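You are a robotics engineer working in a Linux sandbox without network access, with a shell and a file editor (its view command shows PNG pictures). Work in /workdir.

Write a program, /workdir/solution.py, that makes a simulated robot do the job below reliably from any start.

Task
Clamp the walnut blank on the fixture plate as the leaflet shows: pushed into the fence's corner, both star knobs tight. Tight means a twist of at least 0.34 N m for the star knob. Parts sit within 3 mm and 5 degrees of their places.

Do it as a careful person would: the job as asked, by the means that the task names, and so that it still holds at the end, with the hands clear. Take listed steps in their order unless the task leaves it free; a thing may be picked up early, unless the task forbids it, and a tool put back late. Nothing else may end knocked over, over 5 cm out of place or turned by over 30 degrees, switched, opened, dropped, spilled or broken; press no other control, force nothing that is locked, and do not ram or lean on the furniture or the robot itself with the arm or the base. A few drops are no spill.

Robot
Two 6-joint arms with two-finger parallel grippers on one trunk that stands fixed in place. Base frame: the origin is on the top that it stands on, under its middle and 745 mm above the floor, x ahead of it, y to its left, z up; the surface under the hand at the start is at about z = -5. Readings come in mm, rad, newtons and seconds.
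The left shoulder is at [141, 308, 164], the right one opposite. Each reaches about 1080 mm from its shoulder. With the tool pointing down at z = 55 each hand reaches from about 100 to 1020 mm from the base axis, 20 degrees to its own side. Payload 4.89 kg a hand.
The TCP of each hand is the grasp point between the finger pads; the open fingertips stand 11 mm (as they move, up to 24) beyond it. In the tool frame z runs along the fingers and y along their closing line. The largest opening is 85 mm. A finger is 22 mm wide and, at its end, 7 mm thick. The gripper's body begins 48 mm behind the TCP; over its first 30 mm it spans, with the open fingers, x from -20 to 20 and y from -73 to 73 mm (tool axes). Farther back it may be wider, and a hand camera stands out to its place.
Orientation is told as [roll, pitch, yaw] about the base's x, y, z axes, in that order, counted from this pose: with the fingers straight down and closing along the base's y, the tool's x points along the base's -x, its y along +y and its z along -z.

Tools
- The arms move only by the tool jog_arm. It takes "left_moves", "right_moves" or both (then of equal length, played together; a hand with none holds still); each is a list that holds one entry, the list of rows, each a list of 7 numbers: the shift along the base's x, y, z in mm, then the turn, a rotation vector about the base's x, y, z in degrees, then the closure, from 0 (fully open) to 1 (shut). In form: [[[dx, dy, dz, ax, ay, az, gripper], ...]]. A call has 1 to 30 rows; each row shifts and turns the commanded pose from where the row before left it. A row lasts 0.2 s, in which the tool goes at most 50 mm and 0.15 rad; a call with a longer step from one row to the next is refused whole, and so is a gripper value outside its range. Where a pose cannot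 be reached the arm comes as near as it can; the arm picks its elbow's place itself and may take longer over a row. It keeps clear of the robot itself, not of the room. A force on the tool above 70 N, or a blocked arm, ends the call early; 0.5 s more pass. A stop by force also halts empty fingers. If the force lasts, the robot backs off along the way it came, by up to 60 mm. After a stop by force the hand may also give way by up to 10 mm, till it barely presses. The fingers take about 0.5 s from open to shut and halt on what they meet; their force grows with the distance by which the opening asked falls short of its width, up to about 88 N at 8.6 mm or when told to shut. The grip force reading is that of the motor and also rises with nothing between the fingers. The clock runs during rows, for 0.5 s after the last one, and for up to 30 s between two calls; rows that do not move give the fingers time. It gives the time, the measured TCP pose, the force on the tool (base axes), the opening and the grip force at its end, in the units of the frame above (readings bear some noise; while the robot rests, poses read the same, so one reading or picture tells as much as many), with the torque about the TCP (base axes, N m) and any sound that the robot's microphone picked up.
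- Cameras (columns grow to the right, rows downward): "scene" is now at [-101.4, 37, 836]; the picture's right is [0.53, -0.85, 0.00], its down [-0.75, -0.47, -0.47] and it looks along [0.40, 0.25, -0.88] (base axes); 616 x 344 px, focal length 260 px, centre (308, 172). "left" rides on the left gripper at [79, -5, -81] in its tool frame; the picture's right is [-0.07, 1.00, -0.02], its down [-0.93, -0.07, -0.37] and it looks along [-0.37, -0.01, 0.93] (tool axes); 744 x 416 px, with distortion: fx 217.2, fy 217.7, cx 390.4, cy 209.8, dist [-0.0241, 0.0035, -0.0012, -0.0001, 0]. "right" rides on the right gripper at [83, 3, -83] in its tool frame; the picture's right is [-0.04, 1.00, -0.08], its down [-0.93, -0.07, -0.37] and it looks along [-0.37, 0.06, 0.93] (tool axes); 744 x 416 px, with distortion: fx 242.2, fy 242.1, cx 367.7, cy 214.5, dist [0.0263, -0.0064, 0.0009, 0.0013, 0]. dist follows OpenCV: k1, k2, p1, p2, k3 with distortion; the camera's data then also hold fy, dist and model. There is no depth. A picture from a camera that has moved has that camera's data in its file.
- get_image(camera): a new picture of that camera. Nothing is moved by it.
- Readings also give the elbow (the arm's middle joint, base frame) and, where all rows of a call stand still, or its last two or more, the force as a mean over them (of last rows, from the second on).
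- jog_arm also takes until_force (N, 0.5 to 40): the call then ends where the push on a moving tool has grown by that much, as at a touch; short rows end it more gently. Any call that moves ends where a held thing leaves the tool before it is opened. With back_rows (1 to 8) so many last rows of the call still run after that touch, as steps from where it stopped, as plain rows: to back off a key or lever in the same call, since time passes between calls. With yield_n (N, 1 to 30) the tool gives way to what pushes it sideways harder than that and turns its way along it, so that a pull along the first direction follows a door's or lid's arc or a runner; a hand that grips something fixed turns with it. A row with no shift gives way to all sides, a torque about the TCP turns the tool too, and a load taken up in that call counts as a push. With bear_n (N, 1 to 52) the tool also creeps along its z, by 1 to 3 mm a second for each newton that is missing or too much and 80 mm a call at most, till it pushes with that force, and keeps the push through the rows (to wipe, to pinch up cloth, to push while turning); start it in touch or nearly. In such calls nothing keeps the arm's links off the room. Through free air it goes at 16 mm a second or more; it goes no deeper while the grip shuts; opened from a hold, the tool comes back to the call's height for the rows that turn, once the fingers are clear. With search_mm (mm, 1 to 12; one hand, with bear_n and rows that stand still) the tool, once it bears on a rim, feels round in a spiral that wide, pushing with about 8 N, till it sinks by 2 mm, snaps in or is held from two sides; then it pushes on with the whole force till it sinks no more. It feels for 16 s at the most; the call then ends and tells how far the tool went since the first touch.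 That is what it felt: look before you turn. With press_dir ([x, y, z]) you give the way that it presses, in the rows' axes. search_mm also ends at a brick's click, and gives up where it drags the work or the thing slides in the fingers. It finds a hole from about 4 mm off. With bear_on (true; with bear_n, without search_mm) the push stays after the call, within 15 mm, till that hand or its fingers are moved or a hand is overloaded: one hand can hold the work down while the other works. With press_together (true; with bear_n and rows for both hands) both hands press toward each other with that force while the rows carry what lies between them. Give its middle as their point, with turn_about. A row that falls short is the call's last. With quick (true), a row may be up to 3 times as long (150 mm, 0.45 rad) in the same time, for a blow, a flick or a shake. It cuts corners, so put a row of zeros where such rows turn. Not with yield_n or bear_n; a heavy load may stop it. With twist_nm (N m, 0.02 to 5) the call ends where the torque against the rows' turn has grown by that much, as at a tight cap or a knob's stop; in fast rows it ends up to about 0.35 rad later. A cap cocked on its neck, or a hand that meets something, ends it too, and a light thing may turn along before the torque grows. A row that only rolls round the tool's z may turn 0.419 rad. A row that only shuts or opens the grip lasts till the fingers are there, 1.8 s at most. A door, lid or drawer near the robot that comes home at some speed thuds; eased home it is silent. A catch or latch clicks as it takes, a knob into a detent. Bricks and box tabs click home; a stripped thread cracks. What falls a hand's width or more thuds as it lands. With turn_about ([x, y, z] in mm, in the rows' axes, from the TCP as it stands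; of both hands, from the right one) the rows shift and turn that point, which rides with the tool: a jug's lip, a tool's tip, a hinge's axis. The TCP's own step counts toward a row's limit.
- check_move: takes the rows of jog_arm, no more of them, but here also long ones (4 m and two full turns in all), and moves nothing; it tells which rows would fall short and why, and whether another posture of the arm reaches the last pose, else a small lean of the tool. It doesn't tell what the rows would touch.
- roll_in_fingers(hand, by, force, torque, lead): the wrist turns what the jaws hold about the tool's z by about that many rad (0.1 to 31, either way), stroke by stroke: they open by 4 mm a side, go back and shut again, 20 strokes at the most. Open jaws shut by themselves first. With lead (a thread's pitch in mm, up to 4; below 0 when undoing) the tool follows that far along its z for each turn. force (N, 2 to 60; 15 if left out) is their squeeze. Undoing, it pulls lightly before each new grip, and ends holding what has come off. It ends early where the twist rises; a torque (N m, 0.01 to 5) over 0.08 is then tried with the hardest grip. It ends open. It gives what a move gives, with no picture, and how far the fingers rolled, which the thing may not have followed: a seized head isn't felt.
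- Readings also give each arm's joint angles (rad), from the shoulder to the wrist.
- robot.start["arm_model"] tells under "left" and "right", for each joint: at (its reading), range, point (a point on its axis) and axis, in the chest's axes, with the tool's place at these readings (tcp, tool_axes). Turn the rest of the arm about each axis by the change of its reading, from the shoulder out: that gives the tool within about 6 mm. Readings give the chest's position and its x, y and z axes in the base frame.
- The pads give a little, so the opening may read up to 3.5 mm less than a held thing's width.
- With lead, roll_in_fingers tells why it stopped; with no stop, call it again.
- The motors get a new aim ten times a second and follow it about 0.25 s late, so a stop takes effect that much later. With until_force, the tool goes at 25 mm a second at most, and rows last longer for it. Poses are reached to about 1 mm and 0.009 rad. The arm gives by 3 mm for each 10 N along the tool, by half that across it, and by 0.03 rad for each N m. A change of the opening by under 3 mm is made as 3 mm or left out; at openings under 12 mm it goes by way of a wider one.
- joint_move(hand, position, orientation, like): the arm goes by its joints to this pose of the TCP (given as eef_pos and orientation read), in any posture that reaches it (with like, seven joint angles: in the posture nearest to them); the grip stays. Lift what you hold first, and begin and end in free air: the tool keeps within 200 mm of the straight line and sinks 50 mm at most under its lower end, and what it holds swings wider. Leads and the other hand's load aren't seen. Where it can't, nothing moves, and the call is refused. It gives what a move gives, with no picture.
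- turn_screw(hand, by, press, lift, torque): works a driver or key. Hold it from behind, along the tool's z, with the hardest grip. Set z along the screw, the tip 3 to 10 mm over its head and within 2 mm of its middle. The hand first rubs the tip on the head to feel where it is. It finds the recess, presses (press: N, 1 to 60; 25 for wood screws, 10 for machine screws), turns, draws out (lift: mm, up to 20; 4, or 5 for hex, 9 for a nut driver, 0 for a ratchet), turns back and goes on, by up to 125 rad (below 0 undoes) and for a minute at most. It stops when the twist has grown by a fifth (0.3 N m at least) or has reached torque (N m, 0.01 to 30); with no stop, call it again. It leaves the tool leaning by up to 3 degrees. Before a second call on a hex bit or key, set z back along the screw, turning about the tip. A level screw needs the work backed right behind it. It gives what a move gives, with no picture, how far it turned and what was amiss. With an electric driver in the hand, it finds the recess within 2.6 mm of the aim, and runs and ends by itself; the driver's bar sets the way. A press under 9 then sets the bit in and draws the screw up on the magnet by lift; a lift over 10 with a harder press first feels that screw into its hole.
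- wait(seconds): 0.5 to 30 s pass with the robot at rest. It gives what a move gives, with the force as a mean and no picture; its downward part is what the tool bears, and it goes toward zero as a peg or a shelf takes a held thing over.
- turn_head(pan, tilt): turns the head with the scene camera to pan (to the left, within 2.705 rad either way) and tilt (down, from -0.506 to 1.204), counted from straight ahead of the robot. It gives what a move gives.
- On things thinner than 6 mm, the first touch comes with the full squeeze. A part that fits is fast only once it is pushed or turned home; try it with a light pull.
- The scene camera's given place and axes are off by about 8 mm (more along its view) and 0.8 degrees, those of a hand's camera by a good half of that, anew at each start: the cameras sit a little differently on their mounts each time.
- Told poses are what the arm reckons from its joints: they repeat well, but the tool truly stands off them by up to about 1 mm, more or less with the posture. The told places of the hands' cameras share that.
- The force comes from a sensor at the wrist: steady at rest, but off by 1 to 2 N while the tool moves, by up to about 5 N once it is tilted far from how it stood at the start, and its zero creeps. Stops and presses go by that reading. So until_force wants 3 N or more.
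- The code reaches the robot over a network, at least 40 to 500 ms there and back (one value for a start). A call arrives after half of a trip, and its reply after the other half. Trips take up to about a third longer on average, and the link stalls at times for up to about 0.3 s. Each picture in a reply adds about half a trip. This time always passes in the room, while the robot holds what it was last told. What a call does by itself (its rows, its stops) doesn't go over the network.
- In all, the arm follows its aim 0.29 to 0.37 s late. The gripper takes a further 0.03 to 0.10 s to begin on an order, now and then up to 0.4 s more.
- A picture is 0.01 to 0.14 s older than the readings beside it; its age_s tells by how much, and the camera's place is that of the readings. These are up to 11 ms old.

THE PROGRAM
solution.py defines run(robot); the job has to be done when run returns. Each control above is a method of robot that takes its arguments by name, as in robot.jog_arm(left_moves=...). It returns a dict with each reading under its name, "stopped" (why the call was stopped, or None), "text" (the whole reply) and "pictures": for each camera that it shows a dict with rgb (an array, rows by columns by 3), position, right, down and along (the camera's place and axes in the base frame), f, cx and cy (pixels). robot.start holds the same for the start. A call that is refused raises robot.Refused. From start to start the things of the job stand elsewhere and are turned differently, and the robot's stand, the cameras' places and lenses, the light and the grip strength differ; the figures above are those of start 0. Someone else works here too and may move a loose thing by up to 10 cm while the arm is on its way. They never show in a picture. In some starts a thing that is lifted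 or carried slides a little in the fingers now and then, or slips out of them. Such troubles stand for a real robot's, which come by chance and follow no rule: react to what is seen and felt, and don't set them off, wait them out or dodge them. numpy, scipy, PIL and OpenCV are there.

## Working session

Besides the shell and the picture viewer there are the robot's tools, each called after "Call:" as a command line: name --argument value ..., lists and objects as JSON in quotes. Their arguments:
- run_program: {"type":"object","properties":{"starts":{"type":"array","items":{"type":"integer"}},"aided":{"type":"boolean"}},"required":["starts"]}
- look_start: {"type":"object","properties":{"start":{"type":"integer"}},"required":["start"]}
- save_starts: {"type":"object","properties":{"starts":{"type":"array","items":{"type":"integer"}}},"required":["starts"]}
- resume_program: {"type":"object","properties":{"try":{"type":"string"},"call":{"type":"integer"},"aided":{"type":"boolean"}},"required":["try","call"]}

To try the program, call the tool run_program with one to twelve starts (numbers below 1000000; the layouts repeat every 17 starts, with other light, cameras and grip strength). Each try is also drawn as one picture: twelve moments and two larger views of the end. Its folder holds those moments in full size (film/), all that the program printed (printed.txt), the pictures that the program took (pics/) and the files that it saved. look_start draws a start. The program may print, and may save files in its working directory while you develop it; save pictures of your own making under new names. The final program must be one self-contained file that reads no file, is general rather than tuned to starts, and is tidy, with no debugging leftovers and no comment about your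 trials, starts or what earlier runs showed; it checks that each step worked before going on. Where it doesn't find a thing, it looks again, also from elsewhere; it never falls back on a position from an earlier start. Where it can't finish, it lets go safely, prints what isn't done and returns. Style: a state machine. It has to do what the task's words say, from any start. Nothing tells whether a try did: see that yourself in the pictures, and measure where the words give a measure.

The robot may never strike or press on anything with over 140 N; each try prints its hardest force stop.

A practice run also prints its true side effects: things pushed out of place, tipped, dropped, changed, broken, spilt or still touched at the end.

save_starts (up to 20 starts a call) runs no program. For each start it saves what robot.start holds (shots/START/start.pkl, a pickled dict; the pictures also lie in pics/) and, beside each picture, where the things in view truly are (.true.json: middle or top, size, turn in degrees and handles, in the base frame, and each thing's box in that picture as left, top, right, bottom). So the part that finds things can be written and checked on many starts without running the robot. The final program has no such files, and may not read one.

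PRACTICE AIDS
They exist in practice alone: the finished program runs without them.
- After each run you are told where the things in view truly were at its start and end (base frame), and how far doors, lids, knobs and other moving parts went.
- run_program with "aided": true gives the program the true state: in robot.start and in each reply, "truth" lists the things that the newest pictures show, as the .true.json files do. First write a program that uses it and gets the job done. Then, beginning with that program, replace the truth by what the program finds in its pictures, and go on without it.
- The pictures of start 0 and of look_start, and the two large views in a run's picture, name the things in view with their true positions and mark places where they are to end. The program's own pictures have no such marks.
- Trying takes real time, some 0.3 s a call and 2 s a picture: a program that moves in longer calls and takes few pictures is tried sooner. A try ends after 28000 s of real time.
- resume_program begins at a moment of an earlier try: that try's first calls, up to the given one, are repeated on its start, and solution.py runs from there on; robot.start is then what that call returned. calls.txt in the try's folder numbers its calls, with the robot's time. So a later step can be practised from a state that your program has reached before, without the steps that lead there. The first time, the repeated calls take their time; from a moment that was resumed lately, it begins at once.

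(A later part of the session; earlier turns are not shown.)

```bash
cd /workdir && cat src/e_bench.py src/g_plan.py
```

```text
# ---------------------------------------------------------------- what is known about the bench

KIT = {"blank": 1, "fence": 1, "knob": 2, "arm": 2, "post": 2, "pin": 2, "washer": 2}
OUTLINE_YAWS = {"blank": range(0, 180, 3), "knob": range(0, 72, 9), "washer": [0]}
WORK_AREA = box((-370, 420), (-560, 505), (0, 0))  # In the plate's frame. The arms keep off its far and left borders.
WELL_SUPPORTED = 0.55


class Part:
    """A part at a pose, with the share of its outline that the pictures support."""

    def __init__(self, kind, shape, frame, support=1.0):
        self.kind, self.shape, self.frame, self.support = kind, shape, frame, support

    @property
    def middle(self):
        return carry(self.frame, self.shape.middle)

    @property
    def core(self):
        """Points well inside the part, as balls."""
        pieces = [piece for _, piece in self.shape.placed(self.frame)]
        points = np.vstack([np.linspace(piece.mean(axis=0), piece, 5)[k] for piece in pieces for k in (1, 2)])
        return np.pad(carry(self.frame, points), ((0, 0), (0, 1)))

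    @property
    def upright(self):
        return self.frame[2, 2] > 0.97

    @property
    def shape_on_plate(self):
        """The blank's tint is no help beside the fence."""
        return self.shape.untinted() if self.kind == "blank" else self.shape

    @property
    def merit(self):
        return self.support - 0.12 * (not self.upright)


class Bench:
    """The plate, the parts and the things around them.

    A travelling hand keeps above `deck`, and all links keep off the solids in `tall`.
    `fitted` holds the part of each step that is done, and `bumps` the poses that an arm lately failed to reach.
    `leeway` is how much of the margins between the robot's links is waived for now and left to the robot's own check.
    """

    def __init__(self):
        self.plate = self.scale = self.table = self.shapes = self.deck = self.tall = None
        self.leaflet = None
        self.views, self.stands, self.loose, self.bumps = [], [], [], []
        self.fitted = {}
        self.leeway = 0.0

    def keep_within(self, balls):
        """Until the plate is found, the arms stay high and no farther out than these balls."""
        far, left, _ = (balls[:, :3] + balls[:, 3:]).max(axis=0) + 20
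        wide = (-2000, 2000)
        self.deck = 290.0
        self.tall = Solids([(np.eye(4), box((far, 2000), wide, wide)), (np.eye(4), box(wide, (left, 2000), wide))])

    def set_plate(self, plate, scale):
        self.plate, self.scale = plate, scale
        self.table = plate[2, 3] - PLATE_SIZE[2] * scale
        self.shapes = {kind: shape.scaled(scale) for kind, shape in SHAPES.items()}
        self.deck = self.table + 95 * scale
        self.tall = Solids(self.tall_pieces())

    def tall_pieces(self):
        """The borders of the work area, the leaflet, and a slope where leaflets may stand unseen."""
        foot = shifted(self.plate, Z * (self.table - self.plate[2, 3]))
        (far, left, _), wide = WORK_AREA.max(axis=0), (-2000, 2000)
        unseen = (-2000, 340 if self.leaflet is None else -480)
        pieces = [(foot, box((far, 2000), wide, wide)), (foot, box(wide, (left, 2000), wide)),
                  (foot @ pose((180, 0, 0), turn(Y * 30 * DEG)), box((0, 200), unseen, (0, 335)))]
        if self.leaflet is not None:
            front, _, ridge, _ = self.leaflet.shape.corners
            for base in (front * (1, 0, 1), front * (-1, 0, 1)):
                rise = ridge * (1, 0, 1) - base
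                sheet = box((-3, 3), (-ridge[1] - 2, ridge[1] + 2), (-8, length(rise) + 3))
                pieces.append((self.leaflet.frame @ pose(base, turn(turn_between(Z, rise))), sheet))
        return pieces

    def tops(self):
        """The boxes on which a part may rest."""
        plate = box((-0.5, 0.5), (-0.5, 0.5), (-1, 0)) * PLATE_SIZE * self.scale
        broad = self.stands + [part for part in self.fitted.values() if part.kind in ("fence", "blank")]
        return [(self.plate, plate)] + [piece for part in broad for piece in part.shape.placed(part.frame)]

    def solids(self, without=()):
        studs = [(self.plate, lathe([(3.9, 0), (3.9, STUD_HEIGHT)], *stud) * self.scale) for stud in STUDS]
        parts = [part for part in (*self.stands, *self.loose, *self.fitted.values()) if part not in without]
        return Solids(self.tall_pieces() + self.tops()[:1] + studs
                      + [piece for part in parts for piece in part.shape.placed(part.frame)])

    def height_at(self, point):
        heights = [self.table]
        for frame, piece in self.tops():
            local = carry(inverse(frame), point)
            if np.all((piece.min(axis=0) < local)[:2] & (local < piece.max(axis=0))[:2]):
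                heights.append(carry(frame, (*local[:2], piece[:, 2].max()))[2])
        return max(heights)

    def shortfall(self, balls, spot):
        """How far these balls have to be raised to stay above the table or the plate at a spot."""
        return max(0.0, min(self.height_at(spot), self.plate[2, 3]) + 0.8 - lowest(balls))

    def areas(self, around=None, within=math.inf):
        """Grids of points on the table and on the tops."""
        table = pose((*self.plate[:2, 3], self.table), turn(Z * heading(self.plate)))
        for frame, piece in [(table, WORK_AREA)] + self.tops():
            centre = np.zeros(3) if around is None else carry(inverse(frame), around)
            low, high = np.maximum(piece.min(axis=0) - 14, centre - within), np.minimum(piece.max(axis=0) + 14, centre + within)
            if np.all((high - low)[:2] > 30):
                yield carry(frame, level_grid(*(np.arange(low[i], high[i], 2.0) for i in (0, 1)), piece[:, 2].max()))

    def best_views(self, views, point, solids, most=4):
        showing = [view for view in views if view.shows(point) and not solids.hide(point[None], view.eye[:3, 3])[0]]
        return sorted(showing, key=lambda view: view.remoteness(point))[:most]

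    def confirm(self, kind, shape, frames, views, least=WELL_SUPPORTED, may_lean=False):
        """The parts that the views support at or near these rough poses and that fill free room, best first."""
        tried, parts, solids = [], [], self.solids()
        for frame in frames:
            part = Part(kind, shape, frame)
            if any(length(part.middle - old.middle) < 6 and apart(frame, old.frame)[1] < 0.2 for old in tried):
                continue
            tried.append(part)
            showing = self.best_views(views, part.middle, solids)
            if showing:
                parts.append(Part(kind, shape, *fit_pose(showing, shape, frame, ON_ITS_SUPPORT, (4, 3, 2), solids)))
        parts.sort(key=attrgetter("merit"), reverse=True)
        if may_lean:
            for frame, support in [fit_leaning(views, shape, part.frame, solids) for part in parts[:3]]:
                sunk = max(0.0, self.table - carry(frame, shape.corners)[:, 2].min())
                parts.append(Part(kind, shape, shifted(frame, sunk * Z), support - 0.1 - sunk / 30))
        found, width = [], max(0.9 * np.sort(np.ptp(shape.corners, axis=0))[1], 18)
        for part in sorted(parts, key=attrgetter("merit"), reverse=True):
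            if (part.merit > least and solids.room(part.core).min() > 0
                    and all(length(part.middle - other.middle) > width for other in found)):
                found.append(part)
        return found

    def search(self, kind, views, around=None, within=math.inf, **options):
        """The parts of a kind that the views show, other than those already known, best first."""
        shape, frames = self.shapes[kind], []
        if kind in OUTLINE_YAWS:
            rotations = [turn(Z * yaw * DEG) for yaw in OUTLINE_YAWS[kind]]
            for area in self.areas(around, within + shape.radius):
                frames += outline_guesses(views, shape, area, rotations)
        if any(shape.tint):
            rough = [guess for view in views for guess in guesses(view, kind, shape, self.height_at)]
            frames += [frame for _, frame in sorted(rough, key=itemgetter(0), reverse=True)[:60]]
        if around is not None:
            frames = [frame for frame in frames if length(carry(frame, shape.middle) - around) < within]
        return self.confirm(kind, shape, frames, views, **options)

    def clutter(self, centre):
        """Balls that stand for whatever makes the table look other than bare around a point, in all views of it."""
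        steps = np.arange(-130, 131, 4.0)
        grid = level_grid(centre[0] + steps, centre[1] + steps, self.table)
        bare, seen_at_all = np.zeros(grid.shape[:2], bool), np.zeros(grid.shape[:2], bool)
        for view in self.best_views(self.views, centre + 60 * Z, self.tall):
            logs, seen = view.resample(grid)
            if seen.any():
                change = logs - np.median(logs[seen], axis=0)
                bare |= seen & (np.ptp(change, axis=2) < 0.22) & (np.abs(change.mean(axis=2)) < 0.7)
                seen_at_all |= seen
        return grid[seen_at_all & ~bare]

    def spare_poses(self, part, shoulders):
        """Poses for the part, standing or lying, on a free spot of the table near it."""
        spots, solids = next(self.areas(part.middle, 400))[::15, ::15].reshape(-1, 3), self.solids(without=[part])
        spots = spots[(spots[:, 0] > 180) & (cdist(spots[:, :2], np.array(shoulders)[:, :2]).min(axis=1) > 250)]
        rest = np.eye(3) if part.frame[2, 2] > 0.6 else turn(Y * (-80 if part.kind == "knob" else 90) * DEG)
        for spot in sorted(spots, key=lambda spot: length(spot - part.middle)):
            if (solids.room(np.array([[*spot, part.shape.radius]])).min() > 20
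                    and not np.any(cdist(self.clutter(spot), spot[None]) < part.shape.radius + 20)):
                return [part.shape.resting(turn(Z * yaw * DEG) @ rest, spot) for yaw in range(0, 360, 30)]
        return []

    def find_stands(self):
        """The rack and the block, which are screwed down square to the plate."""
        self.stands = []
        for kind, shape in (("rack", RACK), ("block", BLOCK.scaled(self.scale))):
            frames = outline_guesses(self.views, shape, next(self.areas()), [np.eye(3)])
            self.stands += self.confirm(kind, shape, frames, self.views, least=0.42)[:1]

    def find_leaflet(self):
        """Fit the leaflet's place and size, starting from several places behind the plate."""
        def attempt(aside):
            frame = self.plate @ pose((305, aside, self.table - self.plate[2, 3]))
            sheet = carry(frame, LEAFLET.corners)
            rim = np.linspace(sheet, np.roll(sheet, 1, axis=0), 9)
            views = sorted(self.views, key=lambda view: -view.shows(rim).sum())[:5]
            step, support = fit(views, LEAFLET, lambda trial, _: carry(nudged(frame, trial), LEAFLET.corners * (1.06 + trial[6])),
                                [20, 30, 0, 0, 0, 0.1, 0.08], (25, 18, 12, 6, 3, 2))
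            return Part("leaflet", LEAFLET.scaled(1.06 + step[6]), nudged(frame, step), support)

        leaflet = max(map(attempt, range(-100, 101, 40)), key=lambda part: part.support)
        if leaflet.support > 0.35:
            self.leaflet = leaflet
            self.tall = Solids(self.tall_pieces())

# ---------------------------------------------------------------- choosing a grasp

ROUND = ("pin", "post", "washer")
STROKE_UNIT, LONGEST_STROKE = 36 * DEG, 7

# Per kind: the width between the pads, the squeeze, the fingers' reach below the grip, and the grips (x, z), best first.
GRIPS = {"pin": (11.6, 7, 12, [(0, 36), (0, 28), (-4, 28), (4, 28), (-8, 27), (8, 27)]),
         "fence": (28, 7, 6, [(x, 6) for x in (65, 45, 85, 110, 140)]),
         "blank": (56, 7, 3, [(x, 16) for x in (0, -20, 20, -38, 38, -65, 65)]),
         "post": (21.5, 7, 9, [(x, 25) for x in (0, -4, 4, -8, 8)]),
         "arm": (23.8, 7, 5, [(x, 5) for x in (-5, -20, 10, -33)]),
         "washer": (24, 4, 2.5, [(0, 2.5)]),
         "knob": (52, 4.5, 11, [(0, 19)])}
PITCHES = (0, -8, 8, -16, 16, -25, 25, -35, 35, -45, 45, -55, 55)
PLAYS = (5.0, 2.5)


@dataclass
class Grasp:
    """How an arm takes a part and where it puts it. `hold` is the tool's pose in the part's frame."""
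    cost: float
    arm: Arm
    part: Part
    source: np.ndarray
    target: np.ndarray
    hold: np.ndarray
    width: float
    opening: float


def equal_poses(part):
    """The poses that fill the same room as the part does, and in which its y axis is roughly level."""
    period = {"blank": 180, "knob": 72}.get(part.kind, 15 if part.kind in ROUND else 360)
    frames = [part.frame @ spin(angle * DEG) for angle in range(0, 360, period)]
    if part.kind == "pin" and not part.upright:
        frames += [frame @ spin(math.pi, part.shape.middle, Y) for frame in frames]
    return [frame for frame in frames if abs(frame[2, 1]) < 0.6]


def load_balls(shape, hold):
    corners = shape.corners[::1 + len(shape.corners) // 40]
    return np.pad(carry(inverse(hold), corners), ((0, 0), (0, 1)))


class Planner:
    """Weighs grasps of one part by how they lean and by the room that they leave."""

    def __init__(self, bench, part, play=PLAYS[0]):
        self.bench, self.part = bench, part
        self.solids = bench.solids(without=[part])
        self.width, _, self.reach, self.grips = (np.multiply(size, bench.scale) for size in GRIPS[part.kind])
        self.opening = self.width + 2 * play
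        self.fingers = np.vstack([hand_balls(round(self.width)), hand_balls(round(self.opening))])

    def hold(self, source, grip, yaw, pitch):
        """The tool's pose in the frame of the part, which rests at the source; None if the tool would lie too flat."""
        axes, up = tool_axes(yaw, pitch), source[2, :3]
        if -axes[:, 2] @ up < math.cos(56 * DEG):
            return None
        point = np.array([grip[0], 0, grip[1]])
        reach = min(self.reach, point @ up - (self.part.shape.corners @ up).min() - 0.5)
        up = unit(up - axes[:, 1] * (up @ axes[:, 1]))
        pad = box(range(-8, 9), [0], finger_tip(self.width) - np.arange(3, 30)) @ axes.T
        heights = pad @ up - (pad @ up).min() + 3
        middle = np.average(pad, axis=0, weights=np.exp(-(heights - reach) ** 2 / 4))
        return pose(point - middle + up * (middle @ up - (pad @ up).min() + 3 - reach), axes)

    def strain(self, arm, tool, load=NO_LOAD):
        """The cost of going down to this pose; infinite if there is no room."""
        room, balls = arm.freedom(tool, self.fingers)
        if room < WORKING_ROOM:
            return math.inf
        hand, table = balls[HAND], self.bench.table
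        gaps = self.solids.room(hand)
        if gaps.min() < 0.3 or lowest(hand) < table + 0.3 or lowest(hand[hand[:, 3] > 10]) < table + 14:
            return math.inf
        (gate, _, _), in_shaft = arm.shaft(tool, np.vstack([self.fingers, load]))
        room = min(room, in_shaft)
        if room < WORKING_ROOM or not (arm.has_leave(tool) and arm.has_leave(gate)):
            return math.inf
        failed = sum(math.exp(-np.dot(apart(tool, bump), (0.03, 2.5))) + 0.15
                     for side, bump in self.bench.bumps if side == arm.side)
        posture = Posture(arm.shoulder, tool)
        return (3 * np.exp(-gaps / 3).sum() + 12 * math.exp(-room / 12) + 6 * failed + 0.1 * abs(posture.roll)
                + max(0.0, abs(posture.pan) - 1.6) + max(0.0, length(tool[:3, 3] - arm.shoulder) - 650) / 200)

    def sweep(self, arm, tool, axis):
        """The poses, a stroke unit apart, through which the tool can go clockwise round an upright axis."""
        tools = [tool]
        while len(tools) <= 2 * LONGEST_STROKE:
            onward = spin(-STROKE_UNIT / 2, axis) @ tools[-1]
            room, balls = arm.freedom(onward, self.fingers)
            wound = Posture(arm.shoulder, onward).roll - Posture(arm.shoulder, tools[-1]).roll
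            if (room < TRAVEL_ROOM + 3 or abs(wound) > 1 or self.solids.room(balls[HAND]).min() < 3
                    or not arm.has_leave(onward)):
                break
            tools.append(onward)
        return tools[2::2]

    def setting_down(self, arm, hold, targets, to_turn):
        """The cheapest of the targets for this hold, with its cost."""
        load, best = load_balls(self.part.shape, hold), (math.inf, None)
        for target in targets:
            short = self.bench.shortfall(carry_balls(target @ hold, self.fingers), target[:3, 3])
            if short < 8:
                cost = self.strain(arm, shifted(target @ hold, short * Z), load) + 0.3 * short
                if to_turn and cost < best[0]:
                    units = len(self.sweep(arm, target @ hold, target[:3, 3]))
                    cost += 8 / units if units else math.inf
                best = min(best, (cost, target), key=itemgetter(0))
        return best

    def picking_up(self, arm, grip, yaw, pitch, clutter):
        """The cheapest of the part's equal poses for this grip, with its cost and the hold."""
        best = (math.inf, None, None)
        for source in equal_poses(self.part):
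            hold = self.hold(source, grip, yaw, pitch)
            if hold is not None:
                cost = self.strain(arm, source @ hold, load_balls(self.part.shape, hold)) + 8 * abs(source[2, 1])
                fingers = carry_balls(source @ hold, hand_balls(round(self.opening)))
                fingers = fingers[fingers[:, 2] - fingers[:, 3] < self.bench.table + 36]
                crowded = (cdist(clutter[:, :2], fingers[:, :2]) < fingers[:, 3] + 2).any(axis=1).sum()
                best = min(best, (cost + math.sqrt(crowded), source, hold), key=itemgetter(0))
        return best

    def grasp(self, arms, targets, to_turn=False):
        """The cheapest way to bring the part to one of the targets, or None. The first arm is preferred."""
        clutter, least, best = self.bench.clutter(self.part.middle), math.inf, None
        yaws = [0] if self.part.kind in ROUND else [0, math.pi]
        for grip, pitch, arm, yaw in itertools.product(self.grips, PITCHES, arms, yaws):
            off_centre = length(grip - self.grips[0]) / self.part.shape.radius
            cost = (pitch / 22) ** 2 + abs(pitch) / 20 + 5 * off_centre + 0.7 * arms.index(arm)
            if cost < least:
                picking, source, hold = self.picking_up(arm, grip, yaw, pitch * DEG, clutter)
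                if cost + picking < least:
                    placing, target = self.setting_down(arm, hold, targets, to_turn)
                    if cost + picking + placing < least:
                        least = cost + picking + placing
                        best = Grasp(least, arm, self.part, source, target, hold, self.width, self.opening)
        return best

    def turning(self, arms, firmly):
        """The cheapest grasp for turning a knob where it is, or None: on two lobes, or firmly on three."""
        if firmly:
            frames, width = equal_poses(self.part), self.width - 0.5
            grip, yaws = self.grips[0] + (1.7 * self.bench.scale, 0), (math.pi / 2, -math.pi / 2)
        else:
            frames, width = [self.part.frame @ spin(count * STROKE_UNIT) for count in range(10)], self.width
            grip, yaws = self.grips[0], [0]
        least, best = math.inf, None
        for pitch, arm, yaw in itertools.product(PITCHES[:9], arms, yaws):
            cost = abs(pitch) / 6 + 0.7 * arms.index(arm)
            if cost < least:
                hold = self.hold(frames[0], grip, yaw, pitch * DEG)
                strain, frame = self.setting_down(arm, hold, frames, True)
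                if cost + strain < least:
                    least = cost + strain
                    best = Grasp(least, arm, self.part, frame, frame, hold, width, self.opening)
        return best

    def dragging(self, arms):
        """How shut fingers on top of the part can draw it toward more room, or tip it off its edge; or None."""
        part, self.fingers = self.part, hand_balls(0)
        corners = carry(part.frame, part.shape.corners)
        top = part.middle if part.kind in ROUND else carry(part.frame, (self.grips[0, 0], 0, 0))
        top[2] = corners[:, 2] = corners[:, 2].max()

        def crowding(shift):
            gaps = self.solids.room(np.pad(corners + shift, ((0, 0), (0, 1))))
            return (np.exp(-gaps / 15).sum()
                    + sum(math.exp(3 - length((top + shift - arm.shoulder)[:2]) / 40) for arm in arms))

        shifts = circle(9 if part.kind == "pin" else 18, 0)
        if not equal_poses(part):
            shifts = shifts[np.abs(unit(shifts) @ part.frame[:3, 0]) < 0.2]
        shift, options = min(shifts, key=crowding), []
        for arm, pitch, yaw, lead in itertools.product(arms, (0, -20, 20, -40, 40), range(0, 360, 15), (0, 4, 7)):
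            axes = tool_axes(yaw * DEG, pitch * DEG)
            tip = axes @ (8 * np.sign(-axes[2, 0].round(3)), 0, finger_tip(0) - 3) - 3 * Z
            tool = pose(top + lead * unit(shift) - tip, axes)
            cost = self.strain(arm, tool) + self.strain(arm, shifted(tool, shift)) + abs(pitch) / 8 + lead / 3
            options.append(Grasp(cost, arm, part, part.frame, shifted(part.frame, shift),
                                 inverse(part.frame) @ tool, 0, 0))
        return min((option for option in options if option.cost < math.inf), key=attrgetter("cost"), default=None)


# ---------------------------------------------------------------- the leaflet's steps

@dataclass(eq=False)
class Step:
    """A part's seat in the plate's frame, and how far above it the part first meets what guides it."""
    name: str
    kind: str
    place: tuple
    yaw: float
    entry: float

    def seat(self, bench):
        return bench.plate @ pose(np.multiply(self.place, bench.scale), turn(Z * self.yaw * DEG))

    def targets(self, bench):
        """The poses at which the part may be set down: a knob on its stud's end, the blank short of the corner."""
        seat = self.seat(bench)
        if self.kind == "knob":
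            seat = shifted(seat, Z * ((STUD_HEIGHT - self.place[2]) * bench.scale - 0.8))
            return [seat @ spin(angle * DEG) for angle in range(0, 360, 18)]
        if self.kind == "blank":
            seat = shifted(seat, bench.plate[:3, :3] @ (-2.8, -4, 0))
        return equal_poses(Part(self.kind, bench.shapes[self.kind], seat))


def both_sides(name, kind, holes, offset, height, entry):
    return [Step(f"{side} {name}", kind, (x + offset, y, height), 0, entry)
            for side, (x, y) in zip(("left", "right"), holes)]


BLANK_STEP = Step("blank", "blank", (18, 1, 0), 90, 12)
STEPS = [*both_sides("locating pin", "pin", PIN_HOLES, 0, -HOLE_DEPTH, HOLE_DEPTH),
         Step("fence", "fence", (*PIN_HOLES[0], 0), -90, 27.4),
         BLANK_STEP,
         *both_sides("heel post", "post", POST_HOLES, 0, -13.4, 13.4),
         *both_sides("clamp arm", "arm", STUDS, -10, 18, STUD_HEIGHT - 18),
         *both_sides("washer", "washer", STUDS, 0, 28, STUD_HEIGHT - 28),
         *both_sides("star knob", "knob", STUDS, 0, 33, 2)]
```

```bash
cd /workdir && cat src/f_motion.py src/g_scout.py
```

```text
# ---------------------------------------------------------------- moving the arms

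class Setback(Exception):
    """A step didn't work this time."""


MAST_ROOM, TRAVEL_ROOM, WORKING_ROOM = 10.0, 15.0, 6.0
SLANTS = [(0, 0), *itertools.product((0, 1.2), (0.7, 1.1, 1.6))]  # Of a shaft's two stretches, against the tool's.
NO_LOAD = np.empty((0, 4))


def in_steps(tools, step, swing=0.14):
    """Poses that lead from the first of these through the others, with a limited step and swing between them."""
    poses = []
    for start, end in zip(tools, tools[1:]):
        count = max(1, math.ceil(max(np.divide(apart(start, end), (step, swing)))))
        poses += [nudged(start, way) for way in np.linspace(0, way_between(start, end), count + 1)[1:]]
    return poses


def padded(balls):
    """The balls with the margin that the robot keeps between its own links, which is less at the fingers."""
    return np.column_stack([balls[:, :3], balls[:, 3] + np.where(balls[:, 3] < 10, 26, 33)])


class Arm:
    """One arm with its gripper and its camera. `aim` is the tool's commanded pose and `tool` the measured one."""

    def __init__(self, robot, side, bench):
        self.robot, self.side, self.bench = robot, side, bench
        self.shoulder = np.add(robot.start["chest position"], robot.start["arm_model"][side]["point"][0])
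        self.collars = Solids([(pose(self.shoulder * (1, sign, 0)), COLLAR) for sign in (1, -1)])
        self.mount = Mount()
        self.chance = np.random.default_rng(0)
        self.partner = self.havens = self.haven_balls = None
        self.opening = WIDEST_GAP
        self.load = NO_LOAD
        self.read(robot.start)
        self.aim = self.tool
        self.lens = View(robot.start["pictures"][side], self.mount, self.tool, self.gap)

    def read(self, reply):
        axes = Rotation.from_euler("xyz", reply[f"{self.side}_orientation"]).as_matrix() @ DOWN
        self.tool = pose(reply[f"{self.side}_eef_pos"], axes)
        self.gap = reply[f"{self.side}_finger_gap"]
        self.force = np.array(reply.get(f"{self.side}_mean force", reply[f"{self.side}_force"]))
        self.torque = np.array(reply[f"{self.side}_ft_torque"])

    def rows(self, tools):
        """The argument of a call that leads from the aim through these poses."""
        closure = float(np.clip(1 - self.opening / WIDEST_GAP, 0, 1))
        ways = map(way_between, [self.aim, *tools], tools)
        return {f"{self.side}_moves": [[[*way[:3].tolist(), *(way[3:] / DEG).tolist(), closure] for way in ways]]}

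    def is_allowed(self, tools):
        """Whether the robot would reach all these poses in turn."""
        thinned = tools[::-math.ceil(len(tools) / 30)][::-1]
        return "every row is in reach" in self.robot.check_move(**self.rows(thinned))["text"]

    def follow(self, tools, step=42.0, swing=0.14, **options):
        """Go through these poses in rows of limited step and swing. Tells why the move ended early, if it did."""
        poses = in_steps([self.aim, *tools], step, swing)
        for first in range(0, len(poses), 30):
            batch = poses[first:first + 30]
            reply = self.robot.jog_arm(**self.rows(batch), **options)
            self.read(reply)
            distance, angle = apart(batch[-1], self.tool)
            if reply["stopped"] or "bear_n" in options or distance > 6 or angle > 4 * DEG:
                self.aim = self.tool
                return reply["stopped"] or "it fell short of its aim"
            self.aim = batch[-1]
        return None

    def move(self, tools, **options):
        """Go through these poses, where nothing should be in the way."""
        reason = self.follow(tools, **options)
        if reason:
            raise Setback(f"the {self.side} arm was held up: {reason}")
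        self.aim = nudged(self.aim, way_between(self.aim, self.tool) / 2)

    def descend(self, tools):
        self.move(tools, step=4, swing=0.05, until_force=6)

    def trim(self, tool):
        """Make up, gently, for what the measured pose lacks of this one."""
        for _ in range(2):
            if apart(tool, self.tool)[0] > 0.8:
                self.aim = self.tool
                self.follow([tool], step=2, until_force=6)

    def feel(self, shift, force=6, step=2.0):
        """Shift the tool until something is touched. Tells whether it was."""
        return bool(self.follow([shifted(self.aim, shift)], step=step, until_force=force))

    def screw(self, axis, angle, **options):
        """Turn about an upright axis, following a thread. Tells why the move ended early, if it did."""
        angles = np.linspace(0, angle, math.ceil(abs(angle) / 0.13) + 1)[1:]
        return self.follow([along_thread(self.aim, axis, part) for part in angles], **options)

    def set_opening(self, opening):
        self.opening = opening
        self.follow([self.aim, self.aim])

    def rest(self, seconds=0.5):
        self.read(self.robot.wait(seconds=seconds))

    def look(self):
        self.rest()
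        picture = self.robot.get_image(camera=self.side)["pictures"][self.side]
        return View(picture, self.mount, self.tool, self.gap, np.vstack([self.balls()[NEAR], self.partner.balls(), MAST]))

    def hand(self):
        return np.vstack([hand_balls(round(self.gap if len(self.load) else self.opening)), self.load])

    def balls(self, tool=None):
        return Posture(self.shoulder, self.tool if tool is None else tool).balls(self.hand())

    def as_obstacle(self, tool=None):
        """The arm's balls, with the further margin that the robot keeps between its two arms."""
        balls = self.balls(tool)
        balls[MOVING, 3] += 14
        return balls

    def freedom(self, tool, hand, others=None):
        """The arm's room from the robot and from tall things at this pose, negative if it has none; and its balls."""
        posture = Posture(self.shoulder, tool)
        if not posture.in_reach:
            return -100.0, None
        balls = posture.balls(hand)
        others = balls[COLUMN] * (1, -1, 1, 1) if others is None else others
        spare = min(room_between(padded(balls[HAND]), balls[NEAR]), room_between(padded(balls), others),
                    room_between(balls, MAST) - MAST_ROOM)
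        spare = min(spare + self.bench.leeway, self.collars.room(balls[HAND]).min())
        if spare < 0:
            return spare, balls
        return min(spare + TRAVEL_ROOM, self.bench.tall.room(balls[MOVING]).min()), balls

    def air(self, tool, others=None):
        """The room around the arm at a pose above the things on the bench; negative if it may not travel there."""
        room, balls = self.freedom(tool, self.hand(), others)
        return room if balls is not None and lowest(balls[HAND]) > self.bench.deck else -100.0

    def shafts(self, tool, hand):
        """Ways from the deck down to this pose, each with its room: straight, then slanting as the tool does."""
        height = max(0.0, self.bench.deck + 6 - lowest(Posture(self.shoulder, tool).balls(hand)[HAND]))
        back = tool[:3, 2] * (1, 1, 0) / tool[2, 2]
        for below, above in SLANTS:
            low = shifted(tool, (Z + below * back) * min(height, 16))
            gate = shifted(low, (Z + above * back) * max(height - 16, 0))
            room = min(self.freedom(between, hand)[0] for between in np.linspace(gate, low, 5))
            yield [gate, low, tool], room - below - above

    def shaft(self, tool, hand=None):
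        """The first of the ways down to this pose that has ample room, or else the one with the most."""
        best = (None, -math.inf)
        for way in self.shafts(tool, self.hand() if hand is None else hand):
            best = max(best, way, key=itemgetter(1))
            if best[1] > TRAVEL_ROOM + 4:
                break
        return best

    def coordinates(self, tool):
        """A pose as bearing and distance from the arm's axis, height, unwrapped yaw, and lean."""
        posture = Posture(self.shoulder, tool)
        dx, dy = tool[:2, 3] - self.shoulder[:2]
        bearing = posture.pan + wrap(math.atan2(dy, dx) - posture.pan)
        lean = turn_between(-Z, tool[:3, 2])
        yaw = posture.pan + posture.roll
        yaw += wrap(heading(turn(-lean) @ tool[:3, :3] @ DOWN) - yaw)
        return np.array([bearing, math.hypot(dx, dy), tool[2, 3], yaw, *(turn(-Z * bearing) @ lean)[:2]])

    def winding(self, tool):
        return self.coordinates(tool)[3]

    def tool_at(self, coordinates):
        bearing, distance, height, yaw, *lean = coordinates
        swing = turn(Z * bearing)
        return pose(self.shoulder * (1, 1, 0) + swing @ (distance, 0, height), turn(swing @ (*lean, 0)) @ tool_axes(yaw))

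    def route(self, goal, margin, others=None):
        """Poses that lead through free air to the goal, directly or by way of random stops; None if there are none."""
        ends = np.array([self.coordinates(self.aim), self.coordinates(goal)])
        at_ends = np.array([self.air(self.aim, others), self.air(goal, others)])
        stride = np.array([40 / ends[:, 1].max(), 40, 40, 0.13, 0.13, 0.13])
        if at_ends[1] < -4:
            return None

        def is_free(place):
            near_ends = at_ends - 4 + 2 * np.linalg.norm((place - ends) / stride, axis=1)
            return self.air(self.tool_at(place), others) >= max(min(margin, *near_ends), -20)

        @lru_cache(maxsize=None)
        def leg(first, second):
            places = np.linspace(first, second, 2 + int(length(np.subtract(second, first) / stride)))[1:]
            return [self.tool_at(place) for place in places] if all(map(is_free, places)) else None

        for tries in (0, 30, 150):
            shares = np.clip(self.chance.normal(self.chance.uniform(-0.4, 1.4, (tries, 1)), 0.3, (tries, 6)), 0, 1)
            stops = self.chance.normal(ends[0] + shares * (ends[1] - ends[0]), (0.15, 100, 0, 0.1, 0.1, 0.1))
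            stops[:, 2] += 280 * self.chance.uniform(size=tries) ** 2
            stops = np.array([*ends, *filter(is_free, stops)])
            costs = cdist(stops / stride, stops / stride) + 1
            for _ in range(1 + 2 * tries):
                onward, chain = dijkstra(costs.T, indices=1, return_predecessors=True)[1], [0]
                while onward[chain[-1]] >= 0:
                    chain.append(onward[chain[-1]])
                legs = {pair: leg(*map(tuple, stops[list(pair)])) for pair in zip(chain, chain[1:])}
                if not legs:
                    break
                if all(legs.values()):
                    return sum(legs.values(), [])
                for pair in legs:
                    costs[pair] *= legs[pair] is not None
        return None

    def find_havens(self):
        """List the poses at which the arm can wait while the other one works, with its balls, the outermost first."""
        outward = math.copysign(DEG, self.shoulder[1])
        tools = [self.tool_at([bearing, distance, height, bearing, 0, 0])
                 for bearing in np.arange(135, -136, -15) * outward
                 for distance, height in ((190, 420), (290, 300), (420, 450), (320, 600))]
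        self.havens = [(tool, self.as_obstacle(tool)[MOVING]) for tool in tools if self.air(tool) > 35]

    def has_leave(self, tool):
        """Whether the other arm can make way for this pose."""
        balls = padded(self.balls(tool)[MOVING])
        return any(room_between(balls, others) + self.bench.leeway > TRAVEL_ROOM for _, others in self.partner.havens)

    def make_way(self, work, way, right_of_way=1):
        """Go to a near haven that keeps clear of the balls of the other arm's work, and if it can, of its way."""
        def drawback(haven):
            tool, balls = haven
            return (np.abs(self.coordinates(tool) - self.coordinates(self.aim)) @ (8, 0.02, 0.02, 2, 0, 0)
                    - 3 * min(room_between(work, balls), 45) - np.clip(room_between(way, balls), -10, 50))

        self.rise()
        for tool, _ in sorted(self.havens, key=drawback)[:5]:
            with contextlib.suppress(Setback):
                return self.travel([tool], right_of_way=right_of_way)

    def swept(self, tools):
        return padded(np.vstack([self.balls(tool)[MOVING] for tool in tools]))

    def travel(self, tools, later=(), right_of_way=2):
        """Go through free air to the first of these poses. The other arm makes way for all, and for the later ones."""
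        for margin in TRAVEL_ROOM + np.array([3, 18, 35]):
            path = self.route(tools[0], margin)
            way = path and self.swept([*path, *tools, *later])
            if path and room_between(way, self.partner.as_obstacle()[MOVING]) < margin:
                if right_of_way:
                    self.partner.make_way(self.swept(tools), way, right_of_way - 1)
                path = self.route(tools[0], margin, self.partner.as_obstacle())
            if path and self.is_allowed(path + tools[1:]):
                return self.move(path, step=28 if len(self.load) else 42)
            trace("NOTE travel", self.side, margin, bool(path), right_of_way)
        self.bench.bumps.append((self.side, min(tools, key=itemgetter((2, 3)))))
        raise Setback(f"the {self.side} arm has no free way")

    def rise(self):
        """Go up to the deck, by another slant where one is barred."""
        ways = [self.shaft(self.aim), *self.shafts(self.aim, self.hand())]
        if ways[0][0][0][2, 3] > self.aim[2, 3] + 3:
            gate, low, _ = next((way for way, _ in ways if self.is_allowed(in_steps(way[::-1], 6))), ways[0][0])
            self.move([low, gate], step=12)

    def viewpoints(self, targets, distances, count=250):
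        """Random poses in free air from which the camera looks at one of the targets."""
        chance = self.chance
        for target in chance.choice(targets, count):
            dx, dy = target[:2] - self.shoulder[:2]
            axes = tool_axes(math.atan2(dy, dx) + chance.uniform(-2.6, 2.6), *chance.normal((0.1, 0), 0.22))
            distance = chance.uniform(*distances)
            tool = pose(target - axes @ (65 - 0.2 * distance, 0, distance), axes)
            if abs(Posture(self.shoulder, tool).pan) < 2.0 and self.air(tool) > 25 and self.has_leave(tool):
                yield tool

    def eye_at(self, tool):
        return tool @ inverse(self.lens.tool) @ self.lens.eye

    def would_see(self, tool, points):
        """How well the camera would see each of the points with the tool at this pose, from 0 to 1."""
        eye = self.eye_at(tool)
        body = np.vstack([self.balls(tool)[NEAR], self.partner.balls()[NEAR], MAST])
        sights, centres = points - eye[:3, 3], body[:, :3] - eye[:3, 3]
        distances, along = np.linalg.norm(sights, axis=1), unit(sights) @ centres.T
        hidden = ((along > 0) & (along < distances[:, None]) & ((centres ** 2).sum(axis=1) - along ** 2 < body[:, 3] ** 2))
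        in_sight = self.lens.lookup(self.lens.open_area, self.lens.project(points, eye)) & ~hidden.any(axis=1)
        in_sight &= ~self.bench.tall.hide(points, eye[:3, 3]) & (unit(sights)[:, 2] < -0.55)
        return in_sight * np.clip(2.6 - distances / 240, 0, 1)

# ---------------------------------------------------------------- looking around

def most_unlike(features, count, first):
    """The indices of so many rows that differ most from each other."""
    unlike, chosen = cdist(features, features), [first]
    while len(chosen) < min(count, len(features)):
        chosen.append(int(unlike[chosen].min(axis=0).argmax()))
    return chosen


class Scout:
    """Uses the hands' cameras to find the plate and the parts."""

    def __init__(self, bench, arms):
        self.bench, self.arms = bench, arms
        self.chance = np.random.default_rng(0)

    @property
    def ready_arms(self):
        return [arm for arm in self.arms if arm.mount.calibrated]

    def look_from(self, arm, tools):
        """Views from those of the poses that the arm gets to."""
        for tool in tools:
            try:
                arm.rise()
                arm.travel([tool])
            except Setback as setback:
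                trace("look_from", setback)
                continue
            self.bench.views.append(arm.look())
            yield self.bench.views[-1]

    def scan(self, arms, points, need, distances, least):
        """Views, each from where most is seen of what still needs seeing, as long as that is worth the least."""
        pool = [(arm, tool, arm.would_see(tool, points)) for arm in arms
                for tool in arm.viewpoints(self.chance.choice(points, 250, p=need / need.sum()), distances)]
        while pool:
            gains = [need @ seen * (1 - np.dot(apart(arm.tool, tool), (2e-4, 0.03))) for arm, tool, seen in pool]
            if max(gains) < least:
                return
            arm, tool, seen = pool.pop(int(np.argmax(gains)))
            for view in self.look_from(arm, [tool]):
                need = need * (1 - 0.8 * seen * view.shows(points))
                yield view

    def close_views(self, point, count=3, distances=(100, 220)):
        """Views of a point from unlike sides."""
        solids, points = self.bench.solids(), point[None]

        def pool(arm):
            return arm, [tool for tool in arm.viewpoints(points, distances) if arm.would_see(tool, points)[0] > 0.9
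                         and not solids.hide(points + 25 * Z, arm.eye_at(tool)[:3, 3])[0]]

        arm, tools = max(map(pool, self.ready_arms), key=lambda choice: len(choice[1]))
        if not tools:
            return []
        sights = np.array([arm.eye_at(tool)[:3, 3] - point for tool in tools])
        chosen = most_unlike(unit(sights), count, int(np.linalg.norm(sights, axis=1).argmin()))
        return list(self.look_from(arm, sorted((tools[index] for index in chosen), key=arm.winding)))

    def find_plate(self, first_views):
        points = level_grid(np.arange(150, 500, 40), np.arange(-500, 650, 40), 0).reshape(-1, 3)
        further = self.scan(self.arms, points, 1 + np.clip(points[:, 1] / 50, 0, 4), (330, 420), 2)
        return next(filter(None, map(find_plate, itertools.chain(first_views, itertools.islice(further, 10)))), None)

    def plate_viewpoints(self, arm):
        """Poses from which the arm's camera sees the plate."""
        holes = carry(self.bench.plate, np.pad(HOLES, ((0, 0), (0, 1))) * self.bench.scale)
        return [tool for tool in arm.viewpoints(holes, (100, 280)) if arm.would_see(tool, holes).mean() > 0.8]

    def calibrate(self, arm, tools):
        """Find how the arm's camera sits, from unlike ones of these poses. The first camera also measures the plate."""
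        bench = self.bench
        features = [(tool[:3] * (120, 60, 250, 1) * [[1], [1], [1.5]]).ravel() for tool in tools]
        highest = int(np.argmax([tool[2, 3] for tool in tools]))
        first, *rest = (tools[index] for index in most_unlike(features, 12, highest))
        leading = not arm.partner.mount.calibrated
        spread = [15, 15, 15, 0.002, 0.002, 0.05, 0.05] if leading else [0.5, 0.5, 0.5, 0.001, 0.001, 0.001, 0]
        contours, plate, scale = [], bench.plate, bench.scale
        for view in self.look_from(arm, [first, *sorted(rest[:6], key=arm.winding), *rest[6:]]):
            contour = sight_plate(view, *(not contours and find_plate(view) or (plate, scale)))
            if contour:
                contours.append(contour)
                arm.mount.error, plate, scale = calibrate(contours, bench.plate, bench.scale, spread)
            if len(contours) == 7:
                break
        arm.mount.calibrated = len(contours) >= 4
        trace("calibrated", arm.side, len(tools), len(contours), way_between(np.eye(4), arm.mount.error) * (1, 1, 1, 57, 57, 57), plate[:3, 3], round(scale, 4))
        if leading and arm.mount.calibrated:
            bench.set_plate(plate, scale)

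    def table_points(self):
        points = next(self.bench.areas())[10::20, 10::20].reshape(-1, 3)
        return points[~self.bench.tall.hide(points + Z, self.bench.plate[:3, 3] + 1e4 * Z)]

    def survey(self):
        """Look over the table and list what stands on it."""
        bench, points = self.bench, self.table_points()
        need = np.prod([1 - 0.8 * view.shows(points) * (np.linalg.norm(points - view.eye[:3, 3], axis=1) < 380)
                        for view in bench.views], axis=0)
        bench.find_leaflet()
        list(itertools.islice(self.scan(self.ready_arms, points, need, (200, 300), 12), 7))
        bench.find_leaflet()
        bench.loose = []
        bench.find_stands()
        for kind, count in KIT.items():
            bench.loose += bench.search(kind, bench.views)[:count]
        trace("survey", len(bench.views), bench.leaflet and round(bench.leaflet.support, 2), *("%s %.2f" % (p.kind, p.merit) for p in bench.stands + bench.loose))

    def examine(self, kind, point):
        """The part of this kind that close views show near a point, or None."""
        views = self.close_views(point)
        found = self.bench.search(kind, views, point, 60, least=0.58, may_lean=True) if len(views) > 1 else []
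        trace("examine", kind, point, len(views), *("%s %.2f %.0f" % (p.middle, p.merit, math.acos(min(1, p.frame[2, 2])) / DEG) for p in found))
        return found[0] if found else None

    def look_for(self, kind, around):
        """A part of this kind, found in new views that begin around a point; or None."""
        points, views, examined = self.table_points(), [], []
        need = 1 + 30 * np.exp(-np.linalg.norm((points - around)[:, :2], axis=1) / 90)
        for view in itertools.islice(self.scan(self.ready_arms, points, need, (170, 290), 2), 14):
            views.append(view)
            hints = [hint for hint in self.bench.search(kind, views, around, 90 * len(views), least=0.25)
                     if all(length(hint.middle - point) > 30 for point in examined)]
            trace("look_for", kind, len(views), *("%s %.2f" % (p.middle.round(), p.merit) for p in hints[:3]))
            if hints:
                examined.append(max(hints, key=lambda hint: hint.merit - length(hint.middle - around) / 1000).middle)
                part = self.examine(kind, examined[-1])
                if part:
                    return part
        return None
```

```bash
cd /workdir && sed -n 1,290p src/h_job.py
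```

```text
# ---------------------------------------------------------------- the job

class State(Enum):
    FIND_PLATE = auto()
    CALIBRATE = auto()
    SURVEY = auto()
    CHOOSE = auto()
    LOOK_FOR = auto()
    PLAN = auto()
    DRAG = auto()
    APPROACH = auto()
    PICK = auto()
    SET_ASIDE = auto()
    CARRY = auto()
    INSERT = auto()
    PUSH_HOME = auto()
    START_THREAD = auto()
    RELEASE = auto()
    CHECK = auto()
    RECHECK = auto()
    RETAKE_BLANK = auto()
    RUN_DOWN = auto()
    TIGHTEN = auto()
    INSPECT = auto()
    RECOVER = auto()
    PARK = auto()
    DONE = auto()


PATIENCE = 16  # Setbacks that are borne within one step.
TURNING_SQUEEZES = (4.0, 6.0, 8.5)  # How far the opening asked lies under the knob's width.
SNUG_TWIST, TIGHT_TWIST = 0.2, 0.6  # N m; the latter leaves a margin over the 0.34 that is asked.

# How a part may have moved in the fingers, each way with the doubt against it, its spread and a first guess.
SLIDES = [(0.0, [0.5, 0.4, 0, 0, 0, 0.005], [0, 0, 0, 0, 0, 0]),
          *((0.08, [4, 0.4, 0, 0, 0, 0.005], [x, 0, 0, 0, 0, 0]) for x in (-5, 0, 5)),
          *((0.08, [0.5, 0.4, 4, 0, 0, 0.005], [0, 0, z, 0, 0, 0]) for z in (0, 5)),
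          *((0.17, [1.5, 0.4, 4, 0, 0.15, 0.005], [0, 0, z, 0, lean, 0]) for z in (0, 4) for lean in (0, -0.12, 0.12))]


class Job:
    """The state machine. Each state has a method of its name that returns the next state or raises a Setback."""

    def __init__(self, robot):
        self.robot, self.bench = robot, Bench()
        self.arms = left, right = Arm(robot, "left", self.bench), Arm(robot, "right", self.bench)
        left.partner, right.partner = right, left
        self.scout = Scout(self.bench, self.arms)
        self.to_fit, self.to_run_down, self.to_tighten = list(STEPS), [], []
        self.grasp = None
        self.held = None  # The pose of the held part in the tool's frame.
        self.aside = False  # Whether the held part goes to the table instead of its seat.
        self.lost_at = None  # Where a part that has to be found again was last known.
        self.setbacks = self.misses = self.slips = 0

    @property
    def step(self):
        return self.to_fit[0]

    @property
    def arm(self):
        return self.grasp.arm

    @property
    def goal(self):
        """The tool's pose that puts the held part at its target."""
        return self.grasp.target @ inverse(self.held)

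    def usable_arms(self):
        """The arms whose camera is calibrated, the one that worked last first."""
        return sorted(self.scout.ready_arms, key=lambda arm: self.grasp is not None and arm is not self.arm)

    def run(self):
        state = State.FIND_PLATE
        while state is not State.DONE and self.setbacks < PATIENCE + 8:
            try:
                trace("--", state.name, self.step.name if self.to_fit else "")
                state = getattr(self, state.name.lower())()
            except (Setback, self.robot.Refused) as setback:
                trace("SETBACK", setback)
                print(f"{state.name}: {setback}")
                self.setbacks += 1
                state = State.RECOVER
        for step in self.to_fit:
            print(f"Not done: the {step.name} isn't fitted.")
        for step in self.to_run_down + self.to_tighten:
            print(f"Not done: the {step.name} isn't tight.")

    # ------------------------------------------------------------ getting to know the bench

    def find_havens(self):
        for arm in self.arms:
            arm.find_havens()

    def find_plate(self):
        body = np.vstack([arm.balls() for arm in self.arms])
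        self.bench.keep_within(body)
        self.find_havens()
        scene = View(self.robot.start["pictures"]["scene"], Mount(), body=body)
        found = self.scout.find_plate([] if self.setbacks else [arm.lens for arm in self.arms] + [scene])
        if not found:
            raise Setback("the fixture plate isn't found")
        plate, scale = found
        self.bench.set_plate(pose(plate[:3, 3], turn(Z * heading(plate))), scale)
        self.find_havens()
        return State.CALIBRATE

    def calibrate(self):
        pools = [(arm, self.scout.plate_viewpoints(arm)) for arm in self.arms]
        for arm, tools in sorted(pools, key=lambda pool: -len(pool[1])):
            if tools:
                self.scout.calibrate(arm, tools)
        self.bench.views = [view for view in self.bench.views if view.mount.calibrated]
        if not self.scout.ready_arms:
            raise Setback("no hand camera sees the plate well")
        return State.SURVEY

    def survey(self):
        self.scout.survey()
        self.find_havens()
        self.progress()
        return State.CHOOSE

    def choose(self):
        if self.lost_at is not None:
            return State.LOOK_FOR
        if self.to_run_down:
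            return State.RUN_DOWN
        if self.to_fit:
            return State.PLAN
        return State.TIGHTEN if self.to_tighten else State.INSPECT

    def look_for(self):
        part = self.scout.look_for(self.step.kind, self.bench.plate[:3, 3] if self.lost_at is None else self.lost_at)
        self.lost_at = None
        if not part:
            self.setbacks += 3
            raise Setback(f"the {self.step.name} isn't found")
        self.bench.loose.append(part)
        return State.CHOOSE

    # ------------------------------------------------------------ taking a part

    def plan(self):
        """Choose a part and a grasp. One that lies on the plate goes first; an awkward one is first set aside."""
        bench, step, arms = self.bench, self.step, self.usable_arms()
        parts = [part for part in bench.loose if part.kind == step.kind]
        parts = [part for part in parts if bench.height_at(part.middle) > bench.plate[2, 3] - 1] or parts
        if not parts:
            return State.LOOK_FOR
        for aside, bench.leeway, play in itertools.product((False, True), (0.0, 15.0), PLAYS):
            grasps = []
            for part in parts:
                targets = bench.spare_poses(part, [arm.shoulder for arm in self.arms]) if aside else step.targets(bench)
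                grasps.append(Planner(bench, part, play).grasp(arms, targets, step.kind == "knob" and not aside))
            if any(grasps):
                self.grasp, self.aside = min(filter(None, grasps), key=attrgetter("cost")), aside
                trace("grasp", self.arm.side, round(self.grasp.cost, 1), round(math.acos(min(1, -self.grasp.hold[2, 2])) / DEG), self.grasp.part.middle, aside, play + bench.leeway)
                return State.APPROACH
        dragging = Planner(bench, parts[0]).dragging(arms)
        if not dragging:
            self.lose(parts[0])
            raise Setback(f"there is no room to take the {step.name}")
        self.grasp = dragging
        return State.DRAG

    def drag(self):
        """Draw a part away from what hems it in, with the shut fingers on its top."""
        grasp, arm = self.grasp, self.arm
        _, low, tool = self.go_over(grasp.source @ grasp.hold)
        self.lose(grasp.part)
        arm.descend([low, shifted(tool, 4 * Z)])
        arm.feel(-8 * Z, force=4, step=0.7)
        arm.follow([shifted(arm.aim, (grasp.target - grasp.source)[:3, 3])], step=1.5, bear_n=8)
        raise Setback(f"the {self.step.name} had to be drawn clear")

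    def go_over(self, tool, to_turn=False):
        """Travel to the deck above a pose of the grasp. Returns the poses that lead down from there."""
        grasp, arm = self.grasp, self.arm
        if self.held is None:
            arm.opening = grasp.opening
        shaft, _ = arm.shaft(tool)
        turning = Planner(self.bench, grasp.part).sweep(arm, tool, grasp.target[:3, 3]) if to_turn else []
        arm.travel(shaft + turning, later=arm.shaft(grasp.target @ grasp.hold)[0])
        return shaft

    def lose(self, part):
        self.bench.loose.remove(part)
        self.lost_at = part.middle

    def sight(self):
        """Fit the part that is to be taken to a new view. Tells whether it lies about where the grasp expects it."""
        grasp, part = self.grasp, self.grasp.part
        spread = [3, 3, 0, 0, 0, 0 if part.kind in ROUND and part.upright else 0.1]
        frame, support = fit_pose([self.arm.look()], part.shape, grasp.source, spread, solids=self.bench.solids([part]))
        trace("sight", part.kind, round(support, 2), way_between(grasp.source, frame) * (1, 1, 1, 57, 57, 57))
        if support > 0.36:
            part.frame = grasp.source = frame
        return support > 0.36

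    def approach(self):
        tool = self.go_over(self.grasp.source @ self.grasp.hold)[-1]
        if not self.sight():
            self.bench.bumps.append((self.arm.side, tool))
            self.lose(self.grasp.part)
            raise Setback(f"the {self.step.name} isn't where it was")
        return State.PICK

    def reach_down(self):
        """Bring the open fingers down around the part. A later grasp keeps off this pose, should this one fail."""
        tool = self.grasp.source @ self.grasp.hold
        self.bench.bumps.append((self.arm.side, tool))
        self.arm.follow(self.arm.shaft(tool)[0], step=4, swing=0.05, until_force=6)
        if self.arm.tool[2, 3] > tool[2, 3] + 2.2:
            raise Setback("the fingers met something on their way down")

    def pick(self):
        grasp, arm = self.grasp, self.arm
        self.lose(grasp.part)
        self.reach_down()
        if not self.sight():
            raise Setback(f"the {self.step.name} isn't between the fingers")
        tool = grasp.source @ grasp.hold
        arm.trim(tool)
        arm.set_opening(grasp.width - GRIPS[grasp.part.kind][1])
        trace("closed", round(arm.gap - grasp.width, 2), way_between(tool, arm.tool) * (1, 1, 1, 57, 57, 57), arm.force)
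        if not -4 < arm.gap - grasp.width < 1.5:
            raise Setback(f"the fingers don't hold the {self.step.name}")
        unshifted = way_between(np.eye(4), inverse(arm.tool) @ tool) * (1, 0, 1, 0, 1, 0)
        self.held, self.misses = nudged(np.eye(4), unshifted) @ inverse(grasp.hold), 0
        self.bench.bumps.pop()
        arm.load = load_balls(grasp.part.shape, grasp.hold)
        arm.rise()
        return State.SET_ASIDE if self.aside else State.CARRY

    def check_grip(self):
        self.lost_at = carry(self.arm.tool @ self.held, self.grasp.part.shape.middle)
        if self.arm.gap < self.grasp.width - 4:
            self.held, self.arm.load = None, NO_LOAD
            raise Setback(f"the {self.step.name} slipped out")

    def let_go(self):
        self.arm.set_opening(self.grasp.opening)
        self.held, self.arm.load = None, NO_LOAD
        self.arm.rise()

    def set_aside(self):
        """Put the held part down on the table, to be found and taken anew."""
        self.go_over(self.goal)
        self.measure_held()
        self.arm.descend(self.arm.shaft(self.goal)[0][:2])
        self.arm.feel(-22 * Z, force=4, step=1.5)
        self.check_grip()
        self.let_go()
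        raise Setback(f"the {self.step.name} had to be set aside")

    # ------------------------------------------------------------ fitting a part

    def measure_held(self):
        """Find in a new view how the part sits in the fingers, where it may have slid. Returns the view."""
        view, bench, shape = self.arm.look(), self.bench, self.grasp.part.shape_on_plate
        self.check_grip()
        plain = view.without(PLATE_RINGS.scaled(bench.scale), bench.plate)
        pads = pose((0, 0, finger_tip(view.gap) - 6))
        corners = carry(inverse(pads) @ self.held, shape.corners)

        def attempt(doubt, spread, start):
            slide, support = fit([plain], shape, lambda trial, _: carry(view.tool @ nudged(pads, trial), corners),
                                 spread, (8, 5, 3, 2, 2) if doubt else (3, 2), start=np.array(start, float))
            return slide, support - doubt - 0.3 * abs(slide[4])

        attempts = [attempt(*slide) for slide in SLIDES]
        trace("held", round(attempts[0][1], 2), attempts[0][0] * (1, 1, 1, 57, 57, 57))
        step, best = max(attempts, key=itemgetter(1))
        trace("slid", round(best + 0.14 * (best > attempts[0][1]), 2), step * (1, 1, 1, 57, 57, 57))
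        self.held = nudged(pads, step) @ inverse(pads) @ self.held
        return view

    def plate_shift(self, view):
        """The motion from where the plate is known to be to where this view shows it."""
        bench = self.bench
        plate, support = fit_pose([view], PLATE_MARKS.scaled(bench.scale), bench.plate, [1, 1, 0.5, 0, 0, 0.005],
                                  (4, 2), bench.solids())
        trace("plate", round(support, 2), way_between(bench.plate, plate) * (1, 1, 1, 57, 57, 57))
        return plate @ inverse(bench.plate) if support > 0.4 else np.eye(4)

    def carry(self):
        self.misses += 1
        self.go_over(self.goal, self.step.kind == "knob")
        self.measure_held()
```

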